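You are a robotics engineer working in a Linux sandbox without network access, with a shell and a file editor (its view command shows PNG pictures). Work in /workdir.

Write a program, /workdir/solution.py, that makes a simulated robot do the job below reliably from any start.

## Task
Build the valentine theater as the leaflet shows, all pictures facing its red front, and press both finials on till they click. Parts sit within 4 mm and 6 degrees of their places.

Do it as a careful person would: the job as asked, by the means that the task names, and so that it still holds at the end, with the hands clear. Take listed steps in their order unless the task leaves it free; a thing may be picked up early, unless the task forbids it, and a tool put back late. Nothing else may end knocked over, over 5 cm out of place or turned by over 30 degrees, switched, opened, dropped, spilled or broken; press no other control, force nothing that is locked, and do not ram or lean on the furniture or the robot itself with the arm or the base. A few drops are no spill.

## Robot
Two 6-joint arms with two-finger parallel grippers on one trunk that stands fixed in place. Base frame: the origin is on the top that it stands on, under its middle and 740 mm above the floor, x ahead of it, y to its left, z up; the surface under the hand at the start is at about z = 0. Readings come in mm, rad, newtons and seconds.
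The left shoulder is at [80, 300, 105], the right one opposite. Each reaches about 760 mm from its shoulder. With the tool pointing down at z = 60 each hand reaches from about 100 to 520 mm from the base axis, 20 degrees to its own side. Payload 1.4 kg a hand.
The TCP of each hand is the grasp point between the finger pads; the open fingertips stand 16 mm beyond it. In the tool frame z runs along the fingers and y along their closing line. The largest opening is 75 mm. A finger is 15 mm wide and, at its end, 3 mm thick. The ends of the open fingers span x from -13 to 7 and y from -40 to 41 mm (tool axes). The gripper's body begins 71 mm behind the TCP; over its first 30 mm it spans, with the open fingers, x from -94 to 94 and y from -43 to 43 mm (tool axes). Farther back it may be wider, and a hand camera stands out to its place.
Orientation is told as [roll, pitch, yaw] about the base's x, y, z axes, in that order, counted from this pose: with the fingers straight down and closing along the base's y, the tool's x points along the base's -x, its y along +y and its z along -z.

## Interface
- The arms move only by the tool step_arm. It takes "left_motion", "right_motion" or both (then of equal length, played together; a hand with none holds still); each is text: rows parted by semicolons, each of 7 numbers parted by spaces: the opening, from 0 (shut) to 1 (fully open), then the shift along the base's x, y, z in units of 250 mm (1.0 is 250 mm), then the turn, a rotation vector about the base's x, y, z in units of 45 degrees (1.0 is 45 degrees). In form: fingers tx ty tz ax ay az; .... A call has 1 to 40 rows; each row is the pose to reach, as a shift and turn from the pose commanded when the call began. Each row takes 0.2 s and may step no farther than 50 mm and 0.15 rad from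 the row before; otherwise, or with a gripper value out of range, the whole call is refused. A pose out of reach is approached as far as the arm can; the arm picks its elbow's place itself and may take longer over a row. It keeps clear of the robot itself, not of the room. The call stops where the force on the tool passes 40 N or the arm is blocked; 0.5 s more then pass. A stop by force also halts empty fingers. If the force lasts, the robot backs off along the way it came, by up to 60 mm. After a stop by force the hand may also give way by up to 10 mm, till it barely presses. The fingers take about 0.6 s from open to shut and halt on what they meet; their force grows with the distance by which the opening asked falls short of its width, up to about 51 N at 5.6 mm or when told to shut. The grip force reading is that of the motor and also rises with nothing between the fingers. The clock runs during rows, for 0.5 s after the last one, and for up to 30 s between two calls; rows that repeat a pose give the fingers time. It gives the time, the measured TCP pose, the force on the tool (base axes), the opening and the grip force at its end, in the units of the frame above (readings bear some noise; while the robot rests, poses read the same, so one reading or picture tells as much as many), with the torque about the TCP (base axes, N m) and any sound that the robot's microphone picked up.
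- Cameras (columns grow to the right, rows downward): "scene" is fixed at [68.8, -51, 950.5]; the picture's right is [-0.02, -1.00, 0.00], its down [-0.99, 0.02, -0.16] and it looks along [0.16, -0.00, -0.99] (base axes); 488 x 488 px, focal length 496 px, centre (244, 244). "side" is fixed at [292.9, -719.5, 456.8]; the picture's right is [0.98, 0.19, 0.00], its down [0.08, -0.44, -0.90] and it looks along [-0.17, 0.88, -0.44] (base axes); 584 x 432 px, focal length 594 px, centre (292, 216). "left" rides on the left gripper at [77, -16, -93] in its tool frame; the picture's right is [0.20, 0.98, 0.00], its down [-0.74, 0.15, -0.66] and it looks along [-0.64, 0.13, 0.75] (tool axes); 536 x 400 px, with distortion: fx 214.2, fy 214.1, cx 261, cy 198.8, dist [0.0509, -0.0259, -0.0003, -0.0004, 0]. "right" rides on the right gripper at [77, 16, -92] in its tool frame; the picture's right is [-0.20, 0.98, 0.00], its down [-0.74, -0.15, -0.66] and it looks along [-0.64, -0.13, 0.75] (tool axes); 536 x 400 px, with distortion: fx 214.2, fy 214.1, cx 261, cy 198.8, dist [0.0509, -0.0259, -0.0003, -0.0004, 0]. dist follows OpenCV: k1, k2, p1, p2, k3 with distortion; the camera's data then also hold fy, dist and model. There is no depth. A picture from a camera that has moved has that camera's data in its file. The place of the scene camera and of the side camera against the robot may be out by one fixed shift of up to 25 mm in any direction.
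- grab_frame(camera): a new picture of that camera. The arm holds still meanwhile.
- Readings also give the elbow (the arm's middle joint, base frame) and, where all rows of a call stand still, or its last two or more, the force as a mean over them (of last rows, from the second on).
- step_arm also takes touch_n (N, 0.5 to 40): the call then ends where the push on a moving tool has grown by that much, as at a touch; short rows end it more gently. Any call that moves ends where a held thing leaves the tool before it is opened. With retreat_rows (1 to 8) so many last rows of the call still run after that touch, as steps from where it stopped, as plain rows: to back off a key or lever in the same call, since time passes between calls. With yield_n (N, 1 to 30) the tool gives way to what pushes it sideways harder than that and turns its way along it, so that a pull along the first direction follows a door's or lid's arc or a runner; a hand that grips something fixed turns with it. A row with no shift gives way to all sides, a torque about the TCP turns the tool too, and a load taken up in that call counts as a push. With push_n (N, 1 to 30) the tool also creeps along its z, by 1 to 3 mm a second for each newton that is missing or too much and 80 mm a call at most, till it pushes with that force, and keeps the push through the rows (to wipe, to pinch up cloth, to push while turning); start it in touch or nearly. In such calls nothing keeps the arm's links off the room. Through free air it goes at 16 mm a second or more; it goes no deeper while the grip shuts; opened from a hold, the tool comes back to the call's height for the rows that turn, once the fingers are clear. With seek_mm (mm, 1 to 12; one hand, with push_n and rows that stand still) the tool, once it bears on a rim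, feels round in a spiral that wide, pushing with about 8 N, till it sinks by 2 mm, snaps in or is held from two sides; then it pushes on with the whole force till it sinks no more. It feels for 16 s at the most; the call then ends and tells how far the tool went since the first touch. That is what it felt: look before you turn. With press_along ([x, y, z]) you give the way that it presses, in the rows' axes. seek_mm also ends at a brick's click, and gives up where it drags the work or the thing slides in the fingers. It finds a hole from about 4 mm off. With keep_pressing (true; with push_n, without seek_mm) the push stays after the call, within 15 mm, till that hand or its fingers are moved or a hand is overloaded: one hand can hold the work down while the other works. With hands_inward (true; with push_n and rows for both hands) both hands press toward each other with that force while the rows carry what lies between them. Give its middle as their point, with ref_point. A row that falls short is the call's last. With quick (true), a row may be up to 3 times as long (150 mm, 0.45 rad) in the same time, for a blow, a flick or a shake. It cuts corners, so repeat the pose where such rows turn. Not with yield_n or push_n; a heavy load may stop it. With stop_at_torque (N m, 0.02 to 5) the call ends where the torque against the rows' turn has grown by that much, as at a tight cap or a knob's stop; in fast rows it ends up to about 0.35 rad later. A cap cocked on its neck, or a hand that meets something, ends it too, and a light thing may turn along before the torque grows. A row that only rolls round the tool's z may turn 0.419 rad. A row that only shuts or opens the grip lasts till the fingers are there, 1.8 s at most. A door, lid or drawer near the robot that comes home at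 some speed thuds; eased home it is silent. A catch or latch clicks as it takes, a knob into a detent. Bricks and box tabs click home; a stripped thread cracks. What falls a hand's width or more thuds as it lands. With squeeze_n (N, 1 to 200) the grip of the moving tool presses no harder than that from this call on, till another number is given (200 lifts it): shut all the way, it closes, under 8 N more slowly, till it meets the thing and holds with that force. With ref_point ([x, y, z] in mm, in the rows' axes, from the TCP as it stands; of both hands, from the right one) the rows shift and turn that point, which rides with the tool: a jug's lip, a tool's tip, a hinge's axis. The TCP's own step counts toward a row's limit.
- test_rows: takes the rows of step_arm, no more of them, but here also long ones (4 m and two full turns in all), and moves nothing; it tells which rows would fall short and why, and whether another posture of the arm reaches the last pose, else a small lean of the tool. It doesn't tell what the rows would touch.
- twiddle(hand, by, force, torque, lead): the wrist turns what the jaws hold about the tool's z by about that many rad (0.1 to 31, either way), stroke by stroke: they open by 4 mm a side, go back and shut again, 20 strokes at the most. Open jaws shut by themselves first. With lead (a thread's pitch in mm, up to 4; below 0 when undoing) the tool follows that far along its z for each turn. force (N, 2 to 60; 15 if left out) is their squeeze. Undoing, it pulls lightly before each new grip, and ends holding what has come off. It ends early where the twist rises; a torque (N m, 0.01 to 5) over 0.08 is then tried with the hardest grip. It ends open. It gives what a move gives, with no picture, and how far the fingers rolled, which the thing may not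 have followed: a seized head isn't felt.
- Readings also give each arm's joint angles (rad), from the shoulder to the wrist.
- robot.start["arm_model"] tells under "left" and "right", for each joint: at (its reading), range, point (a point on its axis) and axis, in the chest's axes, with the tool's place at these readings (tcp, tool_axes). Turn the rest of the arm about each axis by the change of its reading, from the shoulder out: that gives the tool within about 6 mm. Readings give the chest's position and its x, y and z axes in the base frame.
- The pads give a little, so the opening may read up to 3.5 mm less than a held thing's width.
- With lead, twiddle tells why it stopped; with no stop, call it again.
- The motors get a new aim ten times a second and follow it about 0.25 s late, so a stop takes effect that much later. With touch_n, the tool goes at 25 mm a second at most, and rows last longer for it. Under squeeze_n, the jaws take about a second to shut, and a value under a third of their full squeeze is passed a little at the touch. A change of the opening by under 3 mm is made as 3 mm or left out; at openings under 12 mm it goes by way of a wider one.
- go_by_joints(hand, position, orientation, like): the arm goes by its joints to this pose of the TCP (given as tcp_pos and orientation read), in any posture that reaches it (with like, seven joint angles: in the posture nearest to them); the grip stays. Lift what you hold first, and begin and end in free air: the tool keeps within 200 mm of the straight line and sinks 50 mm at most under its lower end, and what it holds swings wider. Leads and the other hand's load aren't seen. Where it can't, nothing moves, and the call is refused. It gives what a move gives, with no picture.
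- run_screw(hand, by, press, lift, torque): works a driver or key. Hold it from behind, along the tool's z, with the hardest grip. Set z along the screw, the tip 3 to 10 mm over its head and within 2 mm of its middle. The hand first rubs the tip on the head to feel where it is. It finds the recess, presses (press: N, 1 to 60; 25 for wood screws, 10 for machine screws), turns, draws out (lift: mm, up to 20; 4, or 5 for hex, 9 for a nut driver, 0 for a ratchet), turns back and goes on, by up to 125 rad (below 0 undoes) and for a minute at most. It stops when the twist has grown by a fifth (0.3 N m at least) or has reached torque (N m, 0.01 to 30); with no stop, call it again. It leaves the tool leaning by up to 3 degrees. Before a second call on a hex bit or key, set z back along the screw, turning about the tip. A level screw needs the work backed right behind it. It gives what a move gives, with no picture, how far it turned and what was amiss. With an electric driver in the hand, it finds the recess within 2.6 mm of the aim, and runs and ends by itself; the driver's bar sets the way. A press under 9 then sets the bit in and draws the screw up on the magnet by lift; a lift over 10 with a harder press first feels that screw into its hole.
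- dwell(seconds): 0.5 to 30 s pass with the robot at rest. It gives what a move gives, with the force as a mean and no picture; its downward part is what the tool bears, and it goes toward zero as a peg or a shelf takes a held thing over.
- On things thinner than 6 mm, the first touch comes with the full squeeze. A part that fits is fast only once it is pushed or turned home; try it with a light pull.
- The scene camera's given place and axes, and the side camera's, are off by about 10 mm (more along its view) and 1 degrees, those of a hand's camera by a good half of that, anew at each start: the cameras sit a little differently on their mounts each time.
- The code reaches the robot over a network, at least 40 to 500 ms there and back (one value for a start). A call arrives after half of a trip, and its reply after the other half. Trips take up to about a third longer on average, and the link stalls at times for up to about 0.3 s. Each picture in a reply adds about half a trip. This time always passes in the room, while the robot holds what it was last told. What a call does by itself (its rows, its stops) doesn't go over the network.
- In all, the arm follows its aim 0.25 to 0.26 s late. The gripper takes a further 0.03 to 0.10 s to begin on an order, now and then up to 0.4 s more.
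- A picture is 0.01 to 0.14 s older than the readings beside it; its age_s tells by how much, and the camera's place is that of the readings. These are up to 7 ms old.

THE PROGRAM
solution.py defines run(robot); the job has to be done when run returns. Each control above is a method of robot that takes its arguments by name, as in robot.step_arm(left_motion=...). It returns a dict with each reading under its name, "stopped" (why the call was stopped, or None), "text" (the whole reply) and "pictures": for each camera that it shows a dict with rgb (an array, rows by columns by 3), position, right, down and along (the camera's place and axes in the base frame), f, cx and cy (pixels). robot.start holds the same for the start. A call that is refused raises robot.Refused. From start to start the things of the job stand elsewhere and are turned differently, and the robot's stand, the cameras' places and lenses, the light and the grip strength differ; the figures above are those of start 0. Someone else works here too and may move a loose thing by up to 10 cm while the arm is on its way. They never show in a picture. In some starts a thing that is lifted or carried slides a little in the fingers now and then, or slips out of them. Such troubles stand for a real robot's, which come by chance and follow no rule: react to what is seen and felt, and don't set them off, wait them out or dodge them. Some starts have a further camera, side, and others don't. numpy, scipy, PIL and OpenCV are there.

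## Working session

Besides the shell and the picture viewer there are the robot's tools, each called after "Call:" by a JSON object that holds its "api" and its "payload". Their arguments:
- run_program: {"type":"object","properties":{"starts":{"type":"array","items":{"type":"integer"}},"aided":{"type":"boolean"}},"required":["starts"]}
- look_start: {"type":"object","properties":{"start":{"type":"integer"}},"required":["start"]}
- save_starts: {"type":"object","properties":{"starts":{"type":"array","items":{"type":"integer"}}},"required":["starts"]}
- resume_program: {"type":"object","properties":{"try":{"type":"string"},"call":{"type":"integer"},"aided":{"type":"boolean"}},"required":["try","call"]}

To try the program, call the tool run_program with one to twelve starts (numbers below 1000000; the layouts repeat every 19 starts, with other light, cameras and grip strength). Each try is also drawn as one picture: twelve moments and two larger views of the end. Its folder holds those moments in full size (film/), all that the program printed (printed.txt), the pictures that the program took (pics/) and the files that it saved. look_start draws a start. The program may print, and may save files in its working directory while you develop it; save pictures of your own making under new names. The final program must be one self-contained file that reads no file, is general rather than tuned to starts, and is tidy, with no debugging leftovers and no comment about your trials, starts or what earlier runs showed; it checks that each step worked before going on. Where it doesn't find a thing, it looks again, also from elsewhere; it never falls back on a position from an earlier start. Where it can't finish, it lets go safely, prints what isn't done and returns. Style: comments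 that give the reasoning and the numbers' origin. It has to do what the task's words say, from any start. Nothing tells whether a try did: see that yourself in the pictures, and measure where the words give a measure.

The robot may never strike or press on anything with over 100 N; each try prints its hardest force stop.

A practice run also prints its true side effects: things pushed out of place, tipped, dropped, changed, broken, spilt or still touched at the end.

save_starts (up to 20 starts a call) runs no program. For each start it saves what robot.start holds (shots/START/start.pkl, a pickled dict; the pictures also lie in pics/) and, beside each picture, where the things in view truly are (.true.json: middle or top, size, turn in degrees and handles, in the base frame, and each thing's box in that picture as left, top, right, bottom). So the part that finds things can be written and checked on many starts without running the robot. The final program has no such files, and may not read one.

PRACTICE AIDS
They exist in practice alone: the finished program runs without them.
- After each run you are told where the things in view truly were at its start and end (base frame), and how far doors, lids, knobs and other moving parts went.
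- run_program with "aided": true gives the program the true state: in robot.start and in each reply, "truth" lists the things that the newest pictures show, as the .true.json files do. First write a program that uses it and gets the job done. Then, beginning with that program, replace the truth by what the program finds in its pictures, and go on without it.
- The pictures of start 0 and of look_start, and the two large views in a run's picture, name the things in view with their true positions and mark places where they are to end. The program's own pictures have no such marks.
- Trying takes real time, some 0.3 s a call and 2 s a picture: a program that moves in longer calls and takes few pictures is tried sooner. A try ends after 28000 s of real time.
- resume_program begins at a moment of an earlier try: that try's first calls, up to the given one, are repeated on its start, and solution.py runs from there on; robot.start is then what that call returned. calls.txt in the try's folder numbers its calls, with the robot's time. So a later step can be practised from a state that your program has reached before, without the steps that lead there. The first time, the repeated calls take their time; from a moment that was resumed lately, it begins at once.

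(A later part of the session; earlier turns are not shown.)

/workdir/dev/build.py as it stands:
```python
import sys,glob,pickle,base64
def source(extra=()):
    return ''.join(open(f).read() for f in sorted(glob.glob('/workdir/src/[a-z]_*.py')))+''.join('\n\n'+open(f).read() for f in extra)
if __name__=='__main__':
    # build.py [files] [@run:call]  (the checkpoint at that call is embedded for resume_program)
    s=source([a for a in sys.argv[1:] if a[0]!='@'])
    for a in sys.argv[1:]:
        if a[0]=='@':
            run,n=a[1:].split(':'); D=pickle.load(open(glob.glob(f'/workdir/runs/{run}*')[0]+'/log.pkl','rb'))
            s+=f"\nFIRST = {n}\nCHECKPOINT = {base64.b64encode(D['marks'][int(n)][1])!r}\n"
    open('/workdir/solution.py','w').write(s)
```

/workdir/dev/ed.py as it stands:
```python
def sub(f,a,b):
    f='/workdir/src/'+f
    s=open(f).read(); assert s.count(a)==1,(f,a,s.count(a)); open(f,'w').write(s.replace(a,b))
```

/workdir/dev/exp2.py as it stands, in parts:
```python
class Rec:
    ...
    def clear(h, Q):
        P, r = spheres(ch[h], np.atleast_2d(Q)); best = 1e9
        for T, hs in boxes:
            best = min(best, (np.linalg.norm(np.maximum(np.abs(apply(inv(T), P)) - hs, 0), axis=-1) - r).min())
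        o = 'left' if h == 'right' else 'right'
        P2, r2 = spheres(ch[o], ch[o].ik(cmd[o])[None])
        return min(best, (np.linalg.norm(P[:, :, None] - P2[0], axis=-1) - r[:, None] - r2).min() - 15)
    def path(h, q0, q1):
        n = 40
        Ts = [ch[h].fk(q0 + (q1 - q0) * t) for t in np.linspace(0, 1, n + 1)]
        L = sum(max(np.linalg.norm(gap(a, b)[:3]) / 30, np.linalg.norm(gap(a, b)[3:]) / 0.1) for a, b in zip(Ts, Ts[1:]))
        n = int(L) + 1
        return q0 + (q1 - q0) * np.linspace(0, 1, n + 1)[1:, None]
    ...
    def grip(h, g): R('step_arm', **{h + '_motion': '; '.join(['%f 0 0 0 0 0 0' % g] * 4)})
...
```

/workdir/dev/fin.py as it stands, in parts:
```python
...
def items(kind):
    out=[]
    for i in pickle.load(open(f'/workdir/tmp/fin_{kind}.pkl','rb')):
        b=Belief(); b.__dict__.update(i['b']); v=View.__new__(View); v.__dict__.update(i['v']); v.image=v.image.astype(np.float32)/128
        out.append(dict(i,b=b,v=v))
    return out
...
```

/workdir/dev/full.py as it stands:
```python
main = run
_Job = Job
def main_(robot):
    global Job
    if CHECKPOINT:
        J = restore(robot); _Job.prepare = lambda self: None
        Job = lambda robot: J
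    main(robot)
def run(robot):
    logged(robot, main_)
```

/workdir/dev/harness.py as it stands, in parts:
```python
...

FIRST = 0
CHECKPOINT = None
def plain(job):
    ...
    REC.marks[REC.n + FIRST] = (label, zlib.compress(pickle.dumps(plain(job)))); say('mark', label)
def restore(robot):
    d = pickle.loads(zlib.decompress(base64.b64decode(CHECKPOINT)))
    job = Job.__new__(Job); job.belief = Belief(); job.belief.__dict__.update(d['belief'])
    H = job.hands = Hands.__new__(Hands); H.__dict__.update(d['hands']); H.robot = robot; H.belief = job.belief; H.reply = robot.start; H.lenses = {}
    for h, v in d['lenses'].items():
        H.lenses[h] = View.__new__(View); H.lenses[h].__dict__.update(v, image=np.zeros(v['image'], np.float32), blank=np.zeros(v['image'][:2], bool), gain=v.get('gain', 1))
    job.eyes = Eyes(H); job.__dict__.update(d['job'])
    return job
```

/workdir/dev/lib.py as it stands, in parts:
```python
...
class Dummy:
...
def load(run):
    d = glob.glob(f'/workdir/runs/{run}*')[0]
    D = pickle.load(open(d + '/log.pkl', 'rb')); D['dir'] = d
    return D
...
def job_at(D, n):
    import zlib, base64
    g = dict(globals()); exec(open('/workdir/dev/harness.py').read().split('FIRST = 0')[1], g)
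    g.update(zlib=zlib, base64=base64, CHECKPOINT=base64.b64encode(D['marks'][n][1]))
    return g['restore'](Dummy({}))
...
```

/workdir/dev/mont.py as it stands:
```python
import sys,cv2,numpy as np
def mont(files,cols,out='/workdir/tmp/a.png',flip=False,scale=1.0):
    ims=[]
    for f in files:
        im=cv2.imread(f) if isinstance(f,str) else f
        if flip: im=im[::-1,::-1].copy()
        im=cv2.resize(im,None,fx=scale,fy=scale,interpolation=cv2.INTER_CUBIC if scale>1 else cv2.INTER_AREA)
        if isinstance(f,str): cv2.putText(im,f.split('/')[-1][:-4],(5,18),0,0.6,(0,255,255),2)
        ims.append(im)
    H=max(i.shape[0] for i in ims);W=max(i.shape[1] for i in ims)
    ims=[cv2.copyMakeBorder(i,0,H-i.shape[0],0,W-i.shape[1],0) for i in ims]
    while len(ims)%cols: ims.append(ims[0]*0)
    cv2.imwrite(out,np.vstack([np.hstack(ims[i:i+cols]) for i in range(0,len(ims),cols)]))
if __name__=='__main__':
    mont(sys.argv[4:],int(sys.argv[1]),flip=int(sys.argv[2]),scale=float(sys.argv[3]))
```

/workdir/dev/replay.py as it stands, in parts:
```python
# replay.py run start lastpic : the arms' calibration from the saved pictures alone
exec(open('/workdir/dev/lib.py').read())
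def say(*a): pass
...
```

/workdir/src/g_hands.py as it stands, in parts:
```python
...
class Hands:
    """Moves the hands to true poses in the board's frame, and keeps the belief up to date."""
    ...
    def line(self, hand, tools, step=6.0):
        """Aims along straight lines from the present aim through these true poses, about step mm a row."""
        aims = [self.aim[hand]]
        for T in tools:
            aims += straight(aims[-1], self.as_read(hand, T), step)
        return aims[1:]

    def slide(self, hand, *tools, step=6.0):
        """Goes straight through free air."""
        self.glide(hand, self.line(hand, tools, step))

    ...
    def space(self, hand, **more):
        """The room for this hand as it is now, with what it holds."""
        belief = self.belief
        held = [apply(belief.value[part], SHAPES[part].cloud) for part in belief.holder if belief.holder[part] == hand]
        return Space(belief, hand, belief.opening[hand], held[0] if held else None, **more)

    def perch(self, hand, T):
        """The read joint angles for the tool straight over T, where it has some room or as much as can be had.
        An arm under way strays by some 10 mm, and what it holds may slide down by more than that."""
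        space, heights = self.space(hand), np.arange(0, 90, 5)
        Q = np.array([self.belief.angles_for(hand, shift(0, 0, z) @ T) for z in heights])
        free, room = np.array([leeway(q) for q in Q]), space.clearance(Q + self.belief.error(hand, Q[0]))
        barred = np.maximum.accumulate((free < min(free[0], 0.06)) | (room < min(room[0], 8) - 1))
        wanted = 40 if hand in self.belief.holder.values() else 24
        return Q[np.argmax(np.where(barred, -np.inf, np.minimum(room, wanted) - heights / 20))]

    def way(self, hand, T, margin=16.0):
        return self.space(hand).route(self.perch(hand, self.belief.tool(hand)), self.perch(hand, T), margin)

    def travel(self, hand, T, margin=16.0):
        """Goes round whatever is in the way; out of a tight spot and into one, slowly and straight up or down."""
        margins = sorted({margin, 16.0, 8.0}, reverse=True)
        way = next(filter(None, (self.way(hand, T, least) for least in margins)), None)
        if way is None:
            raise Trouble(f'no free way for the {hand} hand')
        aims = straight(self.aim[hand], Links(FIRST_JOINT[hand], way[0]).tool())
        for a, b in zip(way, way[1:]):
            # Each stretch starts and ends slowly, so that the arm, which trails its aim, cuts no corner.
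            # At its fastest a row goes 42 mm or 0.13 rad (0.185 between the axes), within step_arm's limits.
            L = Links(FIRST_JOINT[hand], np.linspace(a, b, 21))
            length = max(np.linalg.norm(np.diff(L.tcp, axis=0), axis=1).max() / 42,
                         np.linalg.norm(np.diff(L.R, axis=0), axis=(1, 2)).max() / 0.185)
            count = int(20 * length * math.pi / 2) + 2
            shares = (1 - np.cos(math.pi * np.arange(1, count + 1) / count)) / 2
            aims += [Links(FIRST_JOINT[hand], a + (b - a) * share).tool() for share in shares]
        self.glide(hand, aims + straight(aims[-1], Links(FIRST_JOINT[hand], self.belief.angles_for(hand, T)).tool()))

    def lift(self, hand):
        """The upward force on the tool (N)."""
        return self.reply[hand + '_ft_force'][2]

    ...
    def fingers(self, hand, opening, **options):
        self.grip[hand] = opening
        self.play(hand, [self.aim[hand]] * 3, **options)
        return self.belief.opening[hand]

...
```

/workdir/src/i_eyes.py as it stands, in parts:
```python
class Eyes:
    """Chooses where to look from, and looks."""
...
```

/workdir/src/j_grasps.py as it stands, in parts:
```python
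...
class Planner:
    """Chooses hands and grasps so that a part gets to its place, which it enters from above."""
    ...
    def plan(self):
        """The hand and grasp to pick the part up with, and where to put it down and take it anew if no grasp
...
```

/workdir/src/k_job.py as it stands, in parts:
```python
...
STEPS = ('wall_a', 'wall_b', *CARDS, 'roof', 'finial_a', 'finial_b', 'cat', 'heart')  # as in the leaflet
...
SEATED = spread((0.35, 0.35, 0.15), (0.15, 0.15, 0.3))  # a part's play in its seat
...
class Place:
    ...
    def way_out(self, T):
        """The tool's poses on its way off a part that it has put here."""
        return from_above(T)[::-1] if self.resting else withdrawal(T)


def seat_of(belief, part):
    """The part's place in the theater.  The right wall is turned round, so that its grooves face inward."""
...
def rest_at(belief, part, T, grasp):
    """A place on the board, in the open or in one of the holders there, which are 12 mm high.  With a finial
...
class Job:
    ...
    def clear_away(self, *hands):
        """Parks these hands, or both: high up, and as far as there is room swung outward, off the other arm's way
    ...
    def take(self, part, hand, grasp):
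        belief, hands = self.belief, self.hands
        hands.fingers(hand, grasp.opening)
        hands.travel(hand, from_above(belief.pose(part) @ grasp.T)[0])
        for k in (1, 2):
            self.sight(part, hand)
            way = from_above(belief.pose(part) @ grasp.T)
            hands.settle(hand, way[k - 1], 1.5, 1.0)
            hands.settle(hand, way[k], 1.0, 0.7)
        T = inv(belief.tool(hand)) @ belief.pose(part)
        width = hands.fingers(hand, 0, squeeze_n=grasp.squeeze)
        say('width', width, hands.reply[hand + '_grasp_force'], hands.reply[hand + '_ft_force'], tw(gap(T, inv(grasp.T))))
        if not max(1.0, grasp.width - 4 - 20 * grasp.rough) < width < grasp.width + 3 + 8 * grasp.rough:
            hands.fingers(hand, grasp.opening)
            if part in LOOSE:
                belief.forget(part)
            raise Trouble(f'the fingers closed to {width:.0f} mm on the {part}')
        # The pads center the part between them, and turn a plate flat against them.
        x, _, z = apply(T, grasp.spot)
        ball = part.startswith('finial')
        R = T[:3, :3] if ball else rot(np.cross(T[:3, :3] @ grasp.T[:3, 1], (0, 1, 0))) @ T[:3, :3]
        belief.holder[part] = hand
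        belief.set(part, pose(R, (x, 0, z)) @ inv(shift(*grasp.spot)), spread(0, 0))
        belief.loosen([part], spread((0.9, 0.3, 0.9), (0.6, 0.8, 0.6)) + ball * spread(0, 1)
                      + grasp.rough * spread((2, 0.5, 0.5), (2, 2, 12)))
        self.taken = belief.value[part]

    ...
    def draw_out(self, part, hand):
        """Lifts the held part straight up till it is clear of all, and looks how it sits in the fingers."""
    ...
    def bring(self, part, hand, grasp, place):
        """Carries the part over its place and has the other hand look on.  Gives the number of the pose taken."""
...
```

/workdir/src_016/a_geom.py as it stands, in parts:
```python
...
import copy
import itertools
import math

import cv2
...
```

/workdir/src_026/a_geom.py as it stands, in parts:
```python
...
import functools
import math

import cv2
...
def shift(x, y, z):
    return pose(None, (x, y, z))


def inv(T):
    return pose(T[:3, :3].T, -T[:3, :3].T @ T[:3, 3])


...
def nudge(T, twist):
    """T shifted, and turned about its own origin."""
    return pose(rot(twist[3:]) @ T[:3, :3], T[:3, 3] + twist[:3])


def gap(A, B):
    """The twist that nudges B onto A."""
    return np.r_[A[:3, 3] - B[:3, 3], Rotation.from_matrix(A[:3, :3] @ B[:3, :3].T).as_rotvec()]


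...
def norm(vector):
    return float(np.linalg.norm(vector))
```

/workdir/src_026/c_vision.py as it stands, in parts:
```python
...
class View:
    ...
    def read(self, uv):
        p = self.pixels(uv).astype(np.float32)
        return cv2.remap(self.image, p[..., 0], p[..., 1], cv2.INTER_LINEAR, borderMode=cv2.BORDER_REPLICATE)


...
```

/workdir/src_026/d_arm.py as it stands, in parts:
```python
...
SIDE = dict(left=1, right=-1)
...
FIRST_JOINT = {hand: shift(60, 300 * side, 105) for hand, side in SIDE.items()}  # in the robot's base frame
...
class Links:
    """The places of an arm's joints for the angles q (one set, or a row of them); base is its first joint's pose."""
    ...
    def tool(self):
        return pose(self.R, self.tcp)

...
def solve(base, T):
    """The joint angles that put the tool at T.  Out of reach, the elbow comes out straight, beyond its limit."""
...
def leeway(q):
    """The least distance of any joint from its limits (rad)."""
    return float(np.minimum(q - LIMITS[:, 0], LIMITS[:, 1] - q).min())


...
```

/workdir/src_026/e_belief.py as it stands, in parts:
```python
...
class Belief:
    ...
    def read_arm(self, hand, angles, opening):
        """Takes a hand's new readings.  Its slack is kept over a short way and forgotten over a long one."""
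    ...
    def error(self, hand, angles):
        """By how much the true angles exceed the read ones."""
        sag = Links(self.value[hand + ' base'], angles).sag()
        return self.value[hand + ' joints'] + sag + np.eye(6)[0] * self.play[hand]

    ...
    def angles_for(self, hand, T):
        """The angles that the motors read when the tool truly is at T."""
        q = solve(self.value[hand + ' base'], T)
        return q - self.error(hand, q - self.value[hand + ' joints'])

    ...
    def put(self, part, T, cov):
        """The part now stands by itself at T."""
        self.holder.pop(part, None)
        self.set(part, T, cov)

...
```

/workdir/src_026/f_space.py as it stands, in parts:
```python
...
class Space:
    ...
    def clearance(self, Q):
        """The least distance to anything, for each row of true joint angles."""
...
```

```bash
cd /workdir; export OMP_NUM_THREADS=1; cat > dev/t80.py <<'E'
# dry runs without robot and vision: perch heights, room, time
exec(open('/workdir/dev/lib.py').read())
import zlib, base64, collections
def say(*a): pass
def mark(*a): pass
def tw(t): return t
def play(self, hand, aims, **o):
    self.aim[hand]=self.reading[hand]=aims[-1]; self.rows+=len(aims)
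    for a,b in zip(aims,aims[1:]):
        g=gap(b,a); assert norm(g[:3])<50 and norm(g[3:])<0.15,g
    w=self.grip[hand] or self.width
    self.belief.read_arm(hand, solve(FIRST_JOINT[hand], aims[-1]), w)
    self.reply={h+k:v for h in SIDE for k,v in (('_ft_force',[0,0,0]),('_grasp_force',0))}
Hands.play=play; Eyes.look=lambda s,*c:[]; Job.sight=lambda *a:None; Job.check=lambda *a,**k:None
def follow(s,*a): s.fits=collections.defaultdict(lambda:(1,1)); return s.fits
Eyes.follow=follow
_tr=Hands.travel; LOG=[]
def travel(self,hand,T,margin=16.0):
    sp=self.space(hand); b=self.belief; o=[]
    for U in (b.tool(hand),T):
        q0,q=b.angles_for(hand,U),self.perch(hand,U); c=sp.clearance(np.array([q0,q])+b.error(hand,q))
        o.append('%d>%d(%d)'%(min(c[0],99),min(c[1],99),round(Links(FIRST_JOINT[hand],q).tcp[2]-Links(FIRST_JOINT[hand],q0).tcp[2])) if c[0]<24+16*(hand in b.holder.values()) else '-')
    m=next((m for m in sorted({margin,16.,8.},reverse=True) if self.way(hand,T,m)),None)
    if o!=['-','-']: LOG.append('/'.join(o)+('' if m==margin else ' m%s'%m))
    _tr(self,hand,T,margin)
Hands.travel=travel
def job_at(D,n):
    g=globals(); src=open('/workdir/dev/harness.py').read().split('FIRST = 0')[1]; exec(src[src.index('def restore'):],g); g['CHECKPOINT']=base64.b64encode(D['marks'][n][1])
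    j=restore(Dummy({})); j.setbacks=0; return j
parts=os.environ.get('PARTS','wall').split(',')
for run in sys.argv[1:]:
    D=load(run)
    for n,(label,_) in D['marks'].items():
        if label in STEPS and any(label.startswith(p) for p in parts):
            job=job_at(D,n); b=job.belief; H=job.hands; H.rows=0; t=time.time(); LOG.clear(); part=label
            if part not in b.value: continue
            seat=seat_of(b,part); P=Planner(b,part,seat); p=P.plan()
            if p is None: print(run,label,'no plan'); continue
            hand,grasp,rest=p; H.width=grasp.width-0.5; place=seat if rest is None else rest_at(b,part,rest,grasp)
            try:
                job.take(part,hand,grasp); job.draw_out(part,hand); k=job.bring(part,hand,grasp,place)
                H.slide(hand,shift(0,0,grasp.short)@place.poses()[k]@inv(b.value[part])); b.put(part,place.poses()[k],SEATED); H.fingers(hand,grasp.opening); H.slide(hand,*place.way_out(b.tool(hand))[1:]); job.clear_away()
            except Trouble as e: LOG.append(str(e))
            print(run[-3:],label,hand[0],P.note,'' if rest is None else rest[:2,3].round(),'|',' | '.join(LOG),'%.0fs'%(time.time()-t),flush=True)
E
(python3 dev/t80.py 023_start112 023_start113 023_start114 023_start115 023_start116 023_start117 > tmp/o1.txt 2>&1 &  python3 dev/t80.py 023_start118 023_start119 023_start120 023_start121 023_start122 023_start123 > tmp/o2.txt 2>&1; wait); cat tmp/o1.txt tmp/o2.txt | cut -c1-220
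```

```text
112 wall_a l (3.38, 4) [-136.  -21.] | -/10>25(65) | 23>43(20)/32>41(20) | 10>24(65)/- 3s
112 wall_a r 3.38  | -/10>25(65) | 22>41(25)/- | 9>26(50)/- 3s
112 wall_b l 3.38  | -/10>25(65) | 23>43(20)/- | 10>26(50)/- 3s
113 wall_a r (3.12, 1) [-133.  -24.] | -/10>10(0) | 23>38(15)/29>42(25) | 10>24(50)/- 3s
113 wall_a l 3.34  | -/10>25(65) | 15>39(35)/- | -/22>23(5) | 10>24(50)/- | 22>27(5)/- 2s
113 wall_b l 3.38  | -/10>25(65) | 23>43(20)/- | 10>26(50)/- 3s
114 wall_a l (3.38, 1) [-140.   24.] | -/10>25(65) | 23>43(20)/- | 9>24(65)/- 3s
114 wall_a r 3.38  | -/10>25(65) | 16>40(35)/- | 10>24(50)/- 3s
114 wall_b l 3.38  | -/10>25(65) | 23>43(20)/- | 10>26(50)/- 3s
115 wall_a l (3.38, 1) [-129.   44.] | -/10>25(65) | 23>43(20)/- | 10>25(80)/- 3s
115 wall_a r 3.38  | -/10>25(65) | 17>41(35)/- | 9>26(50)/- 3s
115 wall_b l 3.38  | -/10>25(65) | 23>43(20)/- | -/22>24(5) | 10>26(50)/- | 23>25(5)/- 3s
116 wall_a l (2.97, 131) [-132.  -13.] | -/10>10(0) | 22>42(20)/37>40(5) | -/22>27(5) | 10>25(65)/- | 22>27(5)/- 7s
116 wall_a l 3.02  | -/10>10(0) m8.0 | 15>40(35)/- | 9>19(40)/- 4s
116 wall_b l 3.29  | -/10>10(0) | 23>33(10)/- | 9>24(50)/- 4s
117 wall_a l (3.38, 1) [-122.   -4.] | -/10>25(65) | 23>43(20)/35>42(10) | 10>24(80)/- 3s
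117 wall_a r 3.38  | -/10>25(65) | 15>22(15)/- | 10>26(50)/- 3s
117 wall_b l 3.38  | -/10>25(65) | 23>43(20)/- | 10>26(50)/- 3s
118 wall_a l (3.38, 3) [-122.   -4.] | -/10>25(65) | 22>42(20)/35>42(10) | 10>24(65)/- 3s
118 wall_a r 3.16  | -/10>10(0) | 16>22(15)/- | 10>24(35)/- 3s
118 wall_b l 3.38  | -/10>25(65) | 22>42(20)/- | 10>26(50)/- 3s
119 wall_a l (3.38, 6) [-137.   13.] | -/10>25(65) | 23>43(20)/- | 10>10(0)/- m8.0 6s
119 wall_a r 3.38  | -/10>25(65) | 20>42(35)/- | 9>25(50)/- 3s
119 wall_b l 3.38  | -/10>25(65) | 23>43(20)/- | 10>26(50)/- 3s
120 wall_a r (3.21, 1) [-142.   12.] | -/10>25(65) | 23>43(20)/28>41(30) | 10>25(65)/- 3s
120 wall_a l 3.2  | -/10>25(65) | 21>41(20)/- | 9>12(30)/- 2s
120 wall_b l 3.38  | -/10>24(65) | 23>43(20)/- | 10>26(50)/- 3s
121 wall_a l (3.38, 5) [-142.   -7.] | -/10>25(65) | 22>42(20)/- | 10>24(65)/- 3s
121 wall_a r 3.18  | -/10>10(0) | 17>17(0)/- | 10>26(50)/- 4s
121 wall_b l 3.38  | -/10>25(65) | 23>43(20)/- | 10>24(60)/- 3s
122 wall_a l (np.float64(3.17), 1) [121. -26.] | -/10>25(60) | 22>43(20)/36>39(5) | 10>10(0)/- 4s
122 wall_a r 3.38  | -/10>24(65) | 18>41(35)/- | 23>23(0)/- | 9>26(50)/- 3s
122 wall_b l 3.38  | -/10>25(65) | 23>43(20)/- | -/23>23(0) | 10>26(50)/- 3s
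123 wall_a l (3.38, 3) [-126.   14.] | -/10>25(65) | 23>43(20)/32>43(15) | 10>24(65)/- 3s
123 wall_a r 3.38  | -/10>25(65) | 22>41(30)/- | 12>12(0)/- | 9>26(50)/- 3s
123 wall_b l 3.38  | -/10>25(65) | 23>43(20)/- | 10>25(50)/- 3s
```

```bash
cd /workdir; export OMP_NUM_THREADS=1; grep -n "def nudge" -A6 src/a_geom.py; grep -n "^import\|^from" src/a_geom.py; python3 - <<'E'
import sys; sys.path.insert(0,'/workdir/dev')
from ed import sub
s=open('/workdir/src/g_hands.py').read()
a=s.index('    def perch('); b=s.index('    def way(')
sub('g_hands.py',s[a:b],'''    def perch(self, hand, T):
        """The read joint angles for the tool over T, where it has some room, or as much as can be had: an arm
        under way strays by some 10 mm, and what it holds may slide down by more.  Where the arm doesn't reach
        straight up, the way there slants or tilts the tool, both in the plane between the fingers."""
        space, heights = self.space(hand), np.arange(0, 90, 5)
        wanted, best = 40 if hand in self.belief.holder.values() else 24, (-np.inf, None)
        for aside, tilt in itertools.product((0, -0.7, 0.7), (0, -0.004, 0.004)):
            twist = np.r_[(0, 0, 1) + aside * np.cross(T[:3, 1], (0, 0, 1)), tilt * T[:3, 1]]
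            Q = np.array([self.belief.angles_for(hand, nudge(T, z * twist)) for z in heights])
            free, room = np.array([leeway(q) for q in Q]), space.clearance(Q + self.belief.error(hand, Q[0]))
            barred = np.maximum.accumulate((free < min(free[0], 0.06)) | (room < min(room[0], 8) - 1))
            worth = np.where(barred, -np.inf, np.minimum(room, wanted) - heights / 20)
            if worth.max() > best[0] + 2:
                best = worth.max(), Q[worth.argmax()]
            if best[0] > wanted - 6:
                break
        return best[1]

''')
sub('g_hands.py','slowly and straight up or down."""','slowly and in a straight line."""')
sub('a_geom.py','import math\n','import itertools\nimport math\n')
E
(python3 dev/t80.py 023_start113 023_start116 023_start117 023_start118 > tmp/o1.txt 2>&1 &  python3 dev/t80.py  023_start119 023_start120 023_start121 023_start122 > tmp/o2.txt 2>&1; wait); cat tmp/o1.txt tmp/o2.txt | cut -c1-220
```

```text
66:def nudge(T, twist):
67-    """T shifted, and turned about its own origin."""
68-    return pose(rot(twist[3:]) @ T[:3, :3], T[:3, 3] + twist[:3])
69-
70-
71-def gap(A, B):
72-    """The twist that nudges B onto A."""
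5:from that where the parts are and how each arm errs.  What is left over is found by feel.
11:import contextlib
12:import copy
13:import functools
14:import math
16:import cv2
17:import numpy as np
18:from scipy.ndimage import gaussian_filter1d, minimum_filter
19:from scipy.optimize import linprog
20:from scipy.spatial import ConvexHull
21:from scipy.spatial.transform import Rotation
113 wall_a r (3.12, 1) [-133.  -24.] | -/10>26(50) | 23>38(15)/29>42(25) | 10>24(50)/- 3s
113 wall_a l 3.34  | -/10>25(65) | 15>39(35)/- | -/22>23(5) | 10>24(50)/- | 22>27(5)/- 2s
113 wall_b l 3.38  | -/10>25(65) | 23>43(20)/- | 10>26(50)/- 3s
116 wall_a l (2.97, 131) [-132.  -13.] | -/10>26(68) | 22>42(20)/37>40(5) | -/22>22(0) | 10>25(65)/- 4s
116 wall_a l 3.02  | -/10>24(46) | 15>40(35)/- | -/22>24(10) | 9>24(74)/- 2s
116 wall_b l 3.29  | -/10>27(67) | 23>40(21)/- | -/22>24(5) | 9>24(50)/- | 22>24(5)/- 2s
117 wall_a l (3.38, 1) [-122.   -4.] | -/10>25(65) | 23>43(20)/35>42(10) | 10>24(80)/- 3s
117 wall_a r 3.38  | -/10>25(65) | 15>41(75)/- | 10>26(50)/- 3s
117 wall_b l 3.38  | -/10>25(65) | 23>43(20)/- | 10>26(50)/- 2s
118 wall_a l (3.38, 3) [-122.   -4.] | -/10>25(65) | 22>42(20)/35>42(10) | 10>24(65)/- 3s
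118 wall_a r 3.16  | -/10>24(60) | 16>39(70)/- | 10>24(35)/- 3s
118 wall_b l 3.38  | -/10>25(65) | 22>42(20)/- | 10>26(50)/- 3s
119 wall_a l (3.38, 6) [-137.   13.] | -/10>25(65) | 23>43(20)/- | 10>25(74)/- 3s
119 wall_a r 3.38  | -/10>25(65) | 20>42(35)/- | 9>25(50)/- 3s
119 wall_b l 3.38  | -/10>25(65) | 23>43(20)/- | 10>26(50)/- 3s
120 wall_a r (3.21, 1) [-142.   12.] | -/10>25(65) | 23>43(20)/28>41(30) | 10>25(65)/- 3s
120 wall_a l 3.2  | -/10>25(65) | 21>41(20)/- | 9>24(49)/- 2s
120 wall_b l 3.38  | -/10>24(65) | 23>43(20)/- | 10>26(50)/- 3s
121 wall_a l (3.38, 5) [-142.   -7.] | -/10>25(65) | 22>42(20)/- | 10>24(65)/- 3s
121 wall_a r 3.18  | -/10>26(64) | 17>40(79)/- | -/22>27(5) | 22>27(5)/- | 10>26(50)/- 3s
121 wall_b l 3.38  | -/10>25(65) | 23>43(20)/- | 10>24(60)/- 3s
122 wall_a l (np.float64(3.17), 1) [121. -26.] | -/10>25(60) | 22>43(20)/36>39(5) | 10>24(60)/- 3s
122 wall_a r 3.38  | -/10>24(65) | 18>41(35)/- | 23>23(0)/- | 9>26(50)/- 3s
122 wall_b l 3.38  | -/10>25(65) | 23>43(20)/- | -/23>23(0) | 10>26(50)/- 3s
```

```bash
cd /workdir; export OMP_NUM_THREADS=1 PARTS=blue,yellow,green,pink,curtain,roof,finial,cat,heart; (python3 dev/t80.py 023_start113 023_start116 > tmp/o1.txt 2>&1 &  python3 dev/t80.py  023_start114 023_start121  > tmp/o2.txt 2>&1; wait); cat tmp/o1.txt tmp/o2.txt | cut -c1-200
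```

```text
113 blue r 3.06  | -/5>28(30) | 25>27(5)/27>42(15) | 11>25(15)/- 4s
113 yellow r 2.77  | -/5>23(20) | 25>31(10)/19>42(30) m16.0 | 16>26(10)/- 8s
113 green r 2.8  | -/5>23(20) | 25>40(15)/9>40(34) | 17>26(10)/- 3s
113 pink r 2.84  | -/5>23(20) | 25>40(15)/19>42(30) | 17>26(10)/- 3s
113 curtain r 2.95  | -/5>28(25) | 25>40(15)/27>42(15) | 17>27(10)/- 3s
113 roof r 3.4  | -/17>24(10) | 10>10(0)/27>42(15) 3s
113 finial_a r 3.04  | -/10>24(45) | 22>39(79)/27>42(15) | -/23>23(5) | 19>23(5)/- 2s
113 finial_b l 3.4  | -/9>26(61) | 9>41(82)/27>42(15) | 23>28(5)/- 3s
113 cat r (3.36, 1) [ -25. -150.] | -/11>28(20) | 24>39(35)/26>41(15) | 23>23(0)/- | 11>28(20)/- 2s
113 cat l 3.35  | -/11>23(15) | 22>37(20)/5>13(15) | -/22>24(10) | 10>14(5)/- 3s
113 heart l 3.38  | -/8>24(25) | 24>41(30)/26>41(15) | 13>26(15)/- 2s
116 blue r 2.4  | -/6>24(20) | 25>32(85)/21>43(25) | -/23>26(5) | 16>26(10)/- 3s
116 yellow r 2.61  | -/3>28(30) | 25>31(10)/19>40(30) | 10>24(15)/- 3s
116 green r 2.54  | -/3>28(30) | 25>40(15)/9>41(35) | 10>24(15)/- 3s
116 pink r 2.51  | -/6>24(20) | 25>40(15)/19>42(30) | 14>23(10)/- 3s
116 curtain r 2.6  | -/5>24(20) | 25>40(15)/27>37(10) | 15>24(10)/- 3s
116 roof l 3.0  | -/14>28(15) | 21>42(55)/27>42(15) | 21>22(10)/- 2s
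116 finial_a l 3.33  | -/8>24(20) | 15>38(47)/27>42(15) 2s
116 finial_b l 3.4  | -/8>27(20) | 21>41(40)/27>42(15) 2s
116 cat l 3.36  | -/11>23(15) | 24>40(40)/5>41(45) | 19>26(45)/- 2s
116 heart l (3.27, 2) [ -25. -240.] | -/7>24(25) | 24>41(20)/15>40(45) | 8>24(30)/- 2s
116 heart r 3.28  | -/8>27(25) | 21>42(20)/26>42(15) | 15>24(10)/- 2s
114 blue r 3.26  | -/5>28(30) | 25>27(5)/27>42(15) | 11>25(15)/- 6s
114 yellow r 2.91  | -/5>23(20) | 25>31(10)/19>42(30) | 17>26(10)/- 5s
114 green r 2.89  | -/5>28(25) | 25>40(15)/9>40(35) | 17>27(10)/- 3s
114 pink r 2.98  | -/5>28(25) | 25>40(15)/19>42(30) | 17>27(10)/- 4s
114 curtain r 2.98  | -/5>28(25) | 25>40(15)/27>42(15) | 17>27(10)/- 3s
114 roof r 3.4  | -/17>24(10) | 9>31(84)/27>42(15) 2s
114 finial_a r 2.62  | -/3>26(45) | 3>44(61)/27>40(40) | 13>25(15)/- 2s
114 finial_b r (2.62, 481) [-95. 254.] | -/9>25(35) | 7>40(75)/6>37(81) | 6>25(85)/- 11s
114 finial_b l 2.65  | -/5>24(85) | 5>40(86)/27>37(30) | 13>22(15)/- 2s
114 cat r (3.28, 1) [ -25. -150.] | -/7>23(20) | 23>40(35)/23>41(25) | 7>24(20)/- 3s
114 cat l 3.27  | -/11>23(15) | 25>40(35)/5>12(15) | 9>22(73)/- 4s
114 cat l 3.26  | -/11>23(15) | 25>41(35)/4>12(15) | 9>22(73)/- 3s
114 heart l 3.38  | -/8>24(25) | 23>40(60)/26>41(15) | 13>26(15)/- 2s
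121 blue r 2.5  | -/5>23(25) | 25>27(5)/27>42(20) | 23>23(0)/- 4s
121 yellow r 2.78  | -/4>28(30) | 25>30(5)/19>38(25) | 10>24(15)/- 4s
121 green r 2.77  | -/5>23(20) | 25>40(15)/9>40(35) | 16>26(10)/- 3s
121 pink r 2.89  | -/5>23(20) | 25>40(15)/19>43(35) | 17>26(10)/- 3s
121 curtain r 2.89  | -/5>23(20) | 25>40(15)/27>42(15) | 17>26(10)/- 3s
121 roof r 3.0  | -/15>24(10) | 19>23(45)/27>42(15) 3s
121 finial_a r 2.42  | -/2>26(64) | 2>40(74)/27>42(40) | 13>25(15)/- 2s
121 finial_b l 3.4  | -/11>23(15) | 22>40(20)/27>42(15) | 23>28(5)/- 2s
121 cat l 3.34  | -/11>23(15) | 24>35(15)/5>41(46) | 19>26(45)/- 2s
121 heart r 3.38  | -/8>24(25) | 24>44(20)/26>41(15) | -/23>28(5) | 23>28(5)/- | 12>26(15)/- 1s
```

```bash
cd /workdir; cp -r src src_031; python3 dev/build.py dev/harness.py dev/full.py; python3 -c "import ast;ast.parse(open('solution.py').read())"
```

```text
(no output)
```

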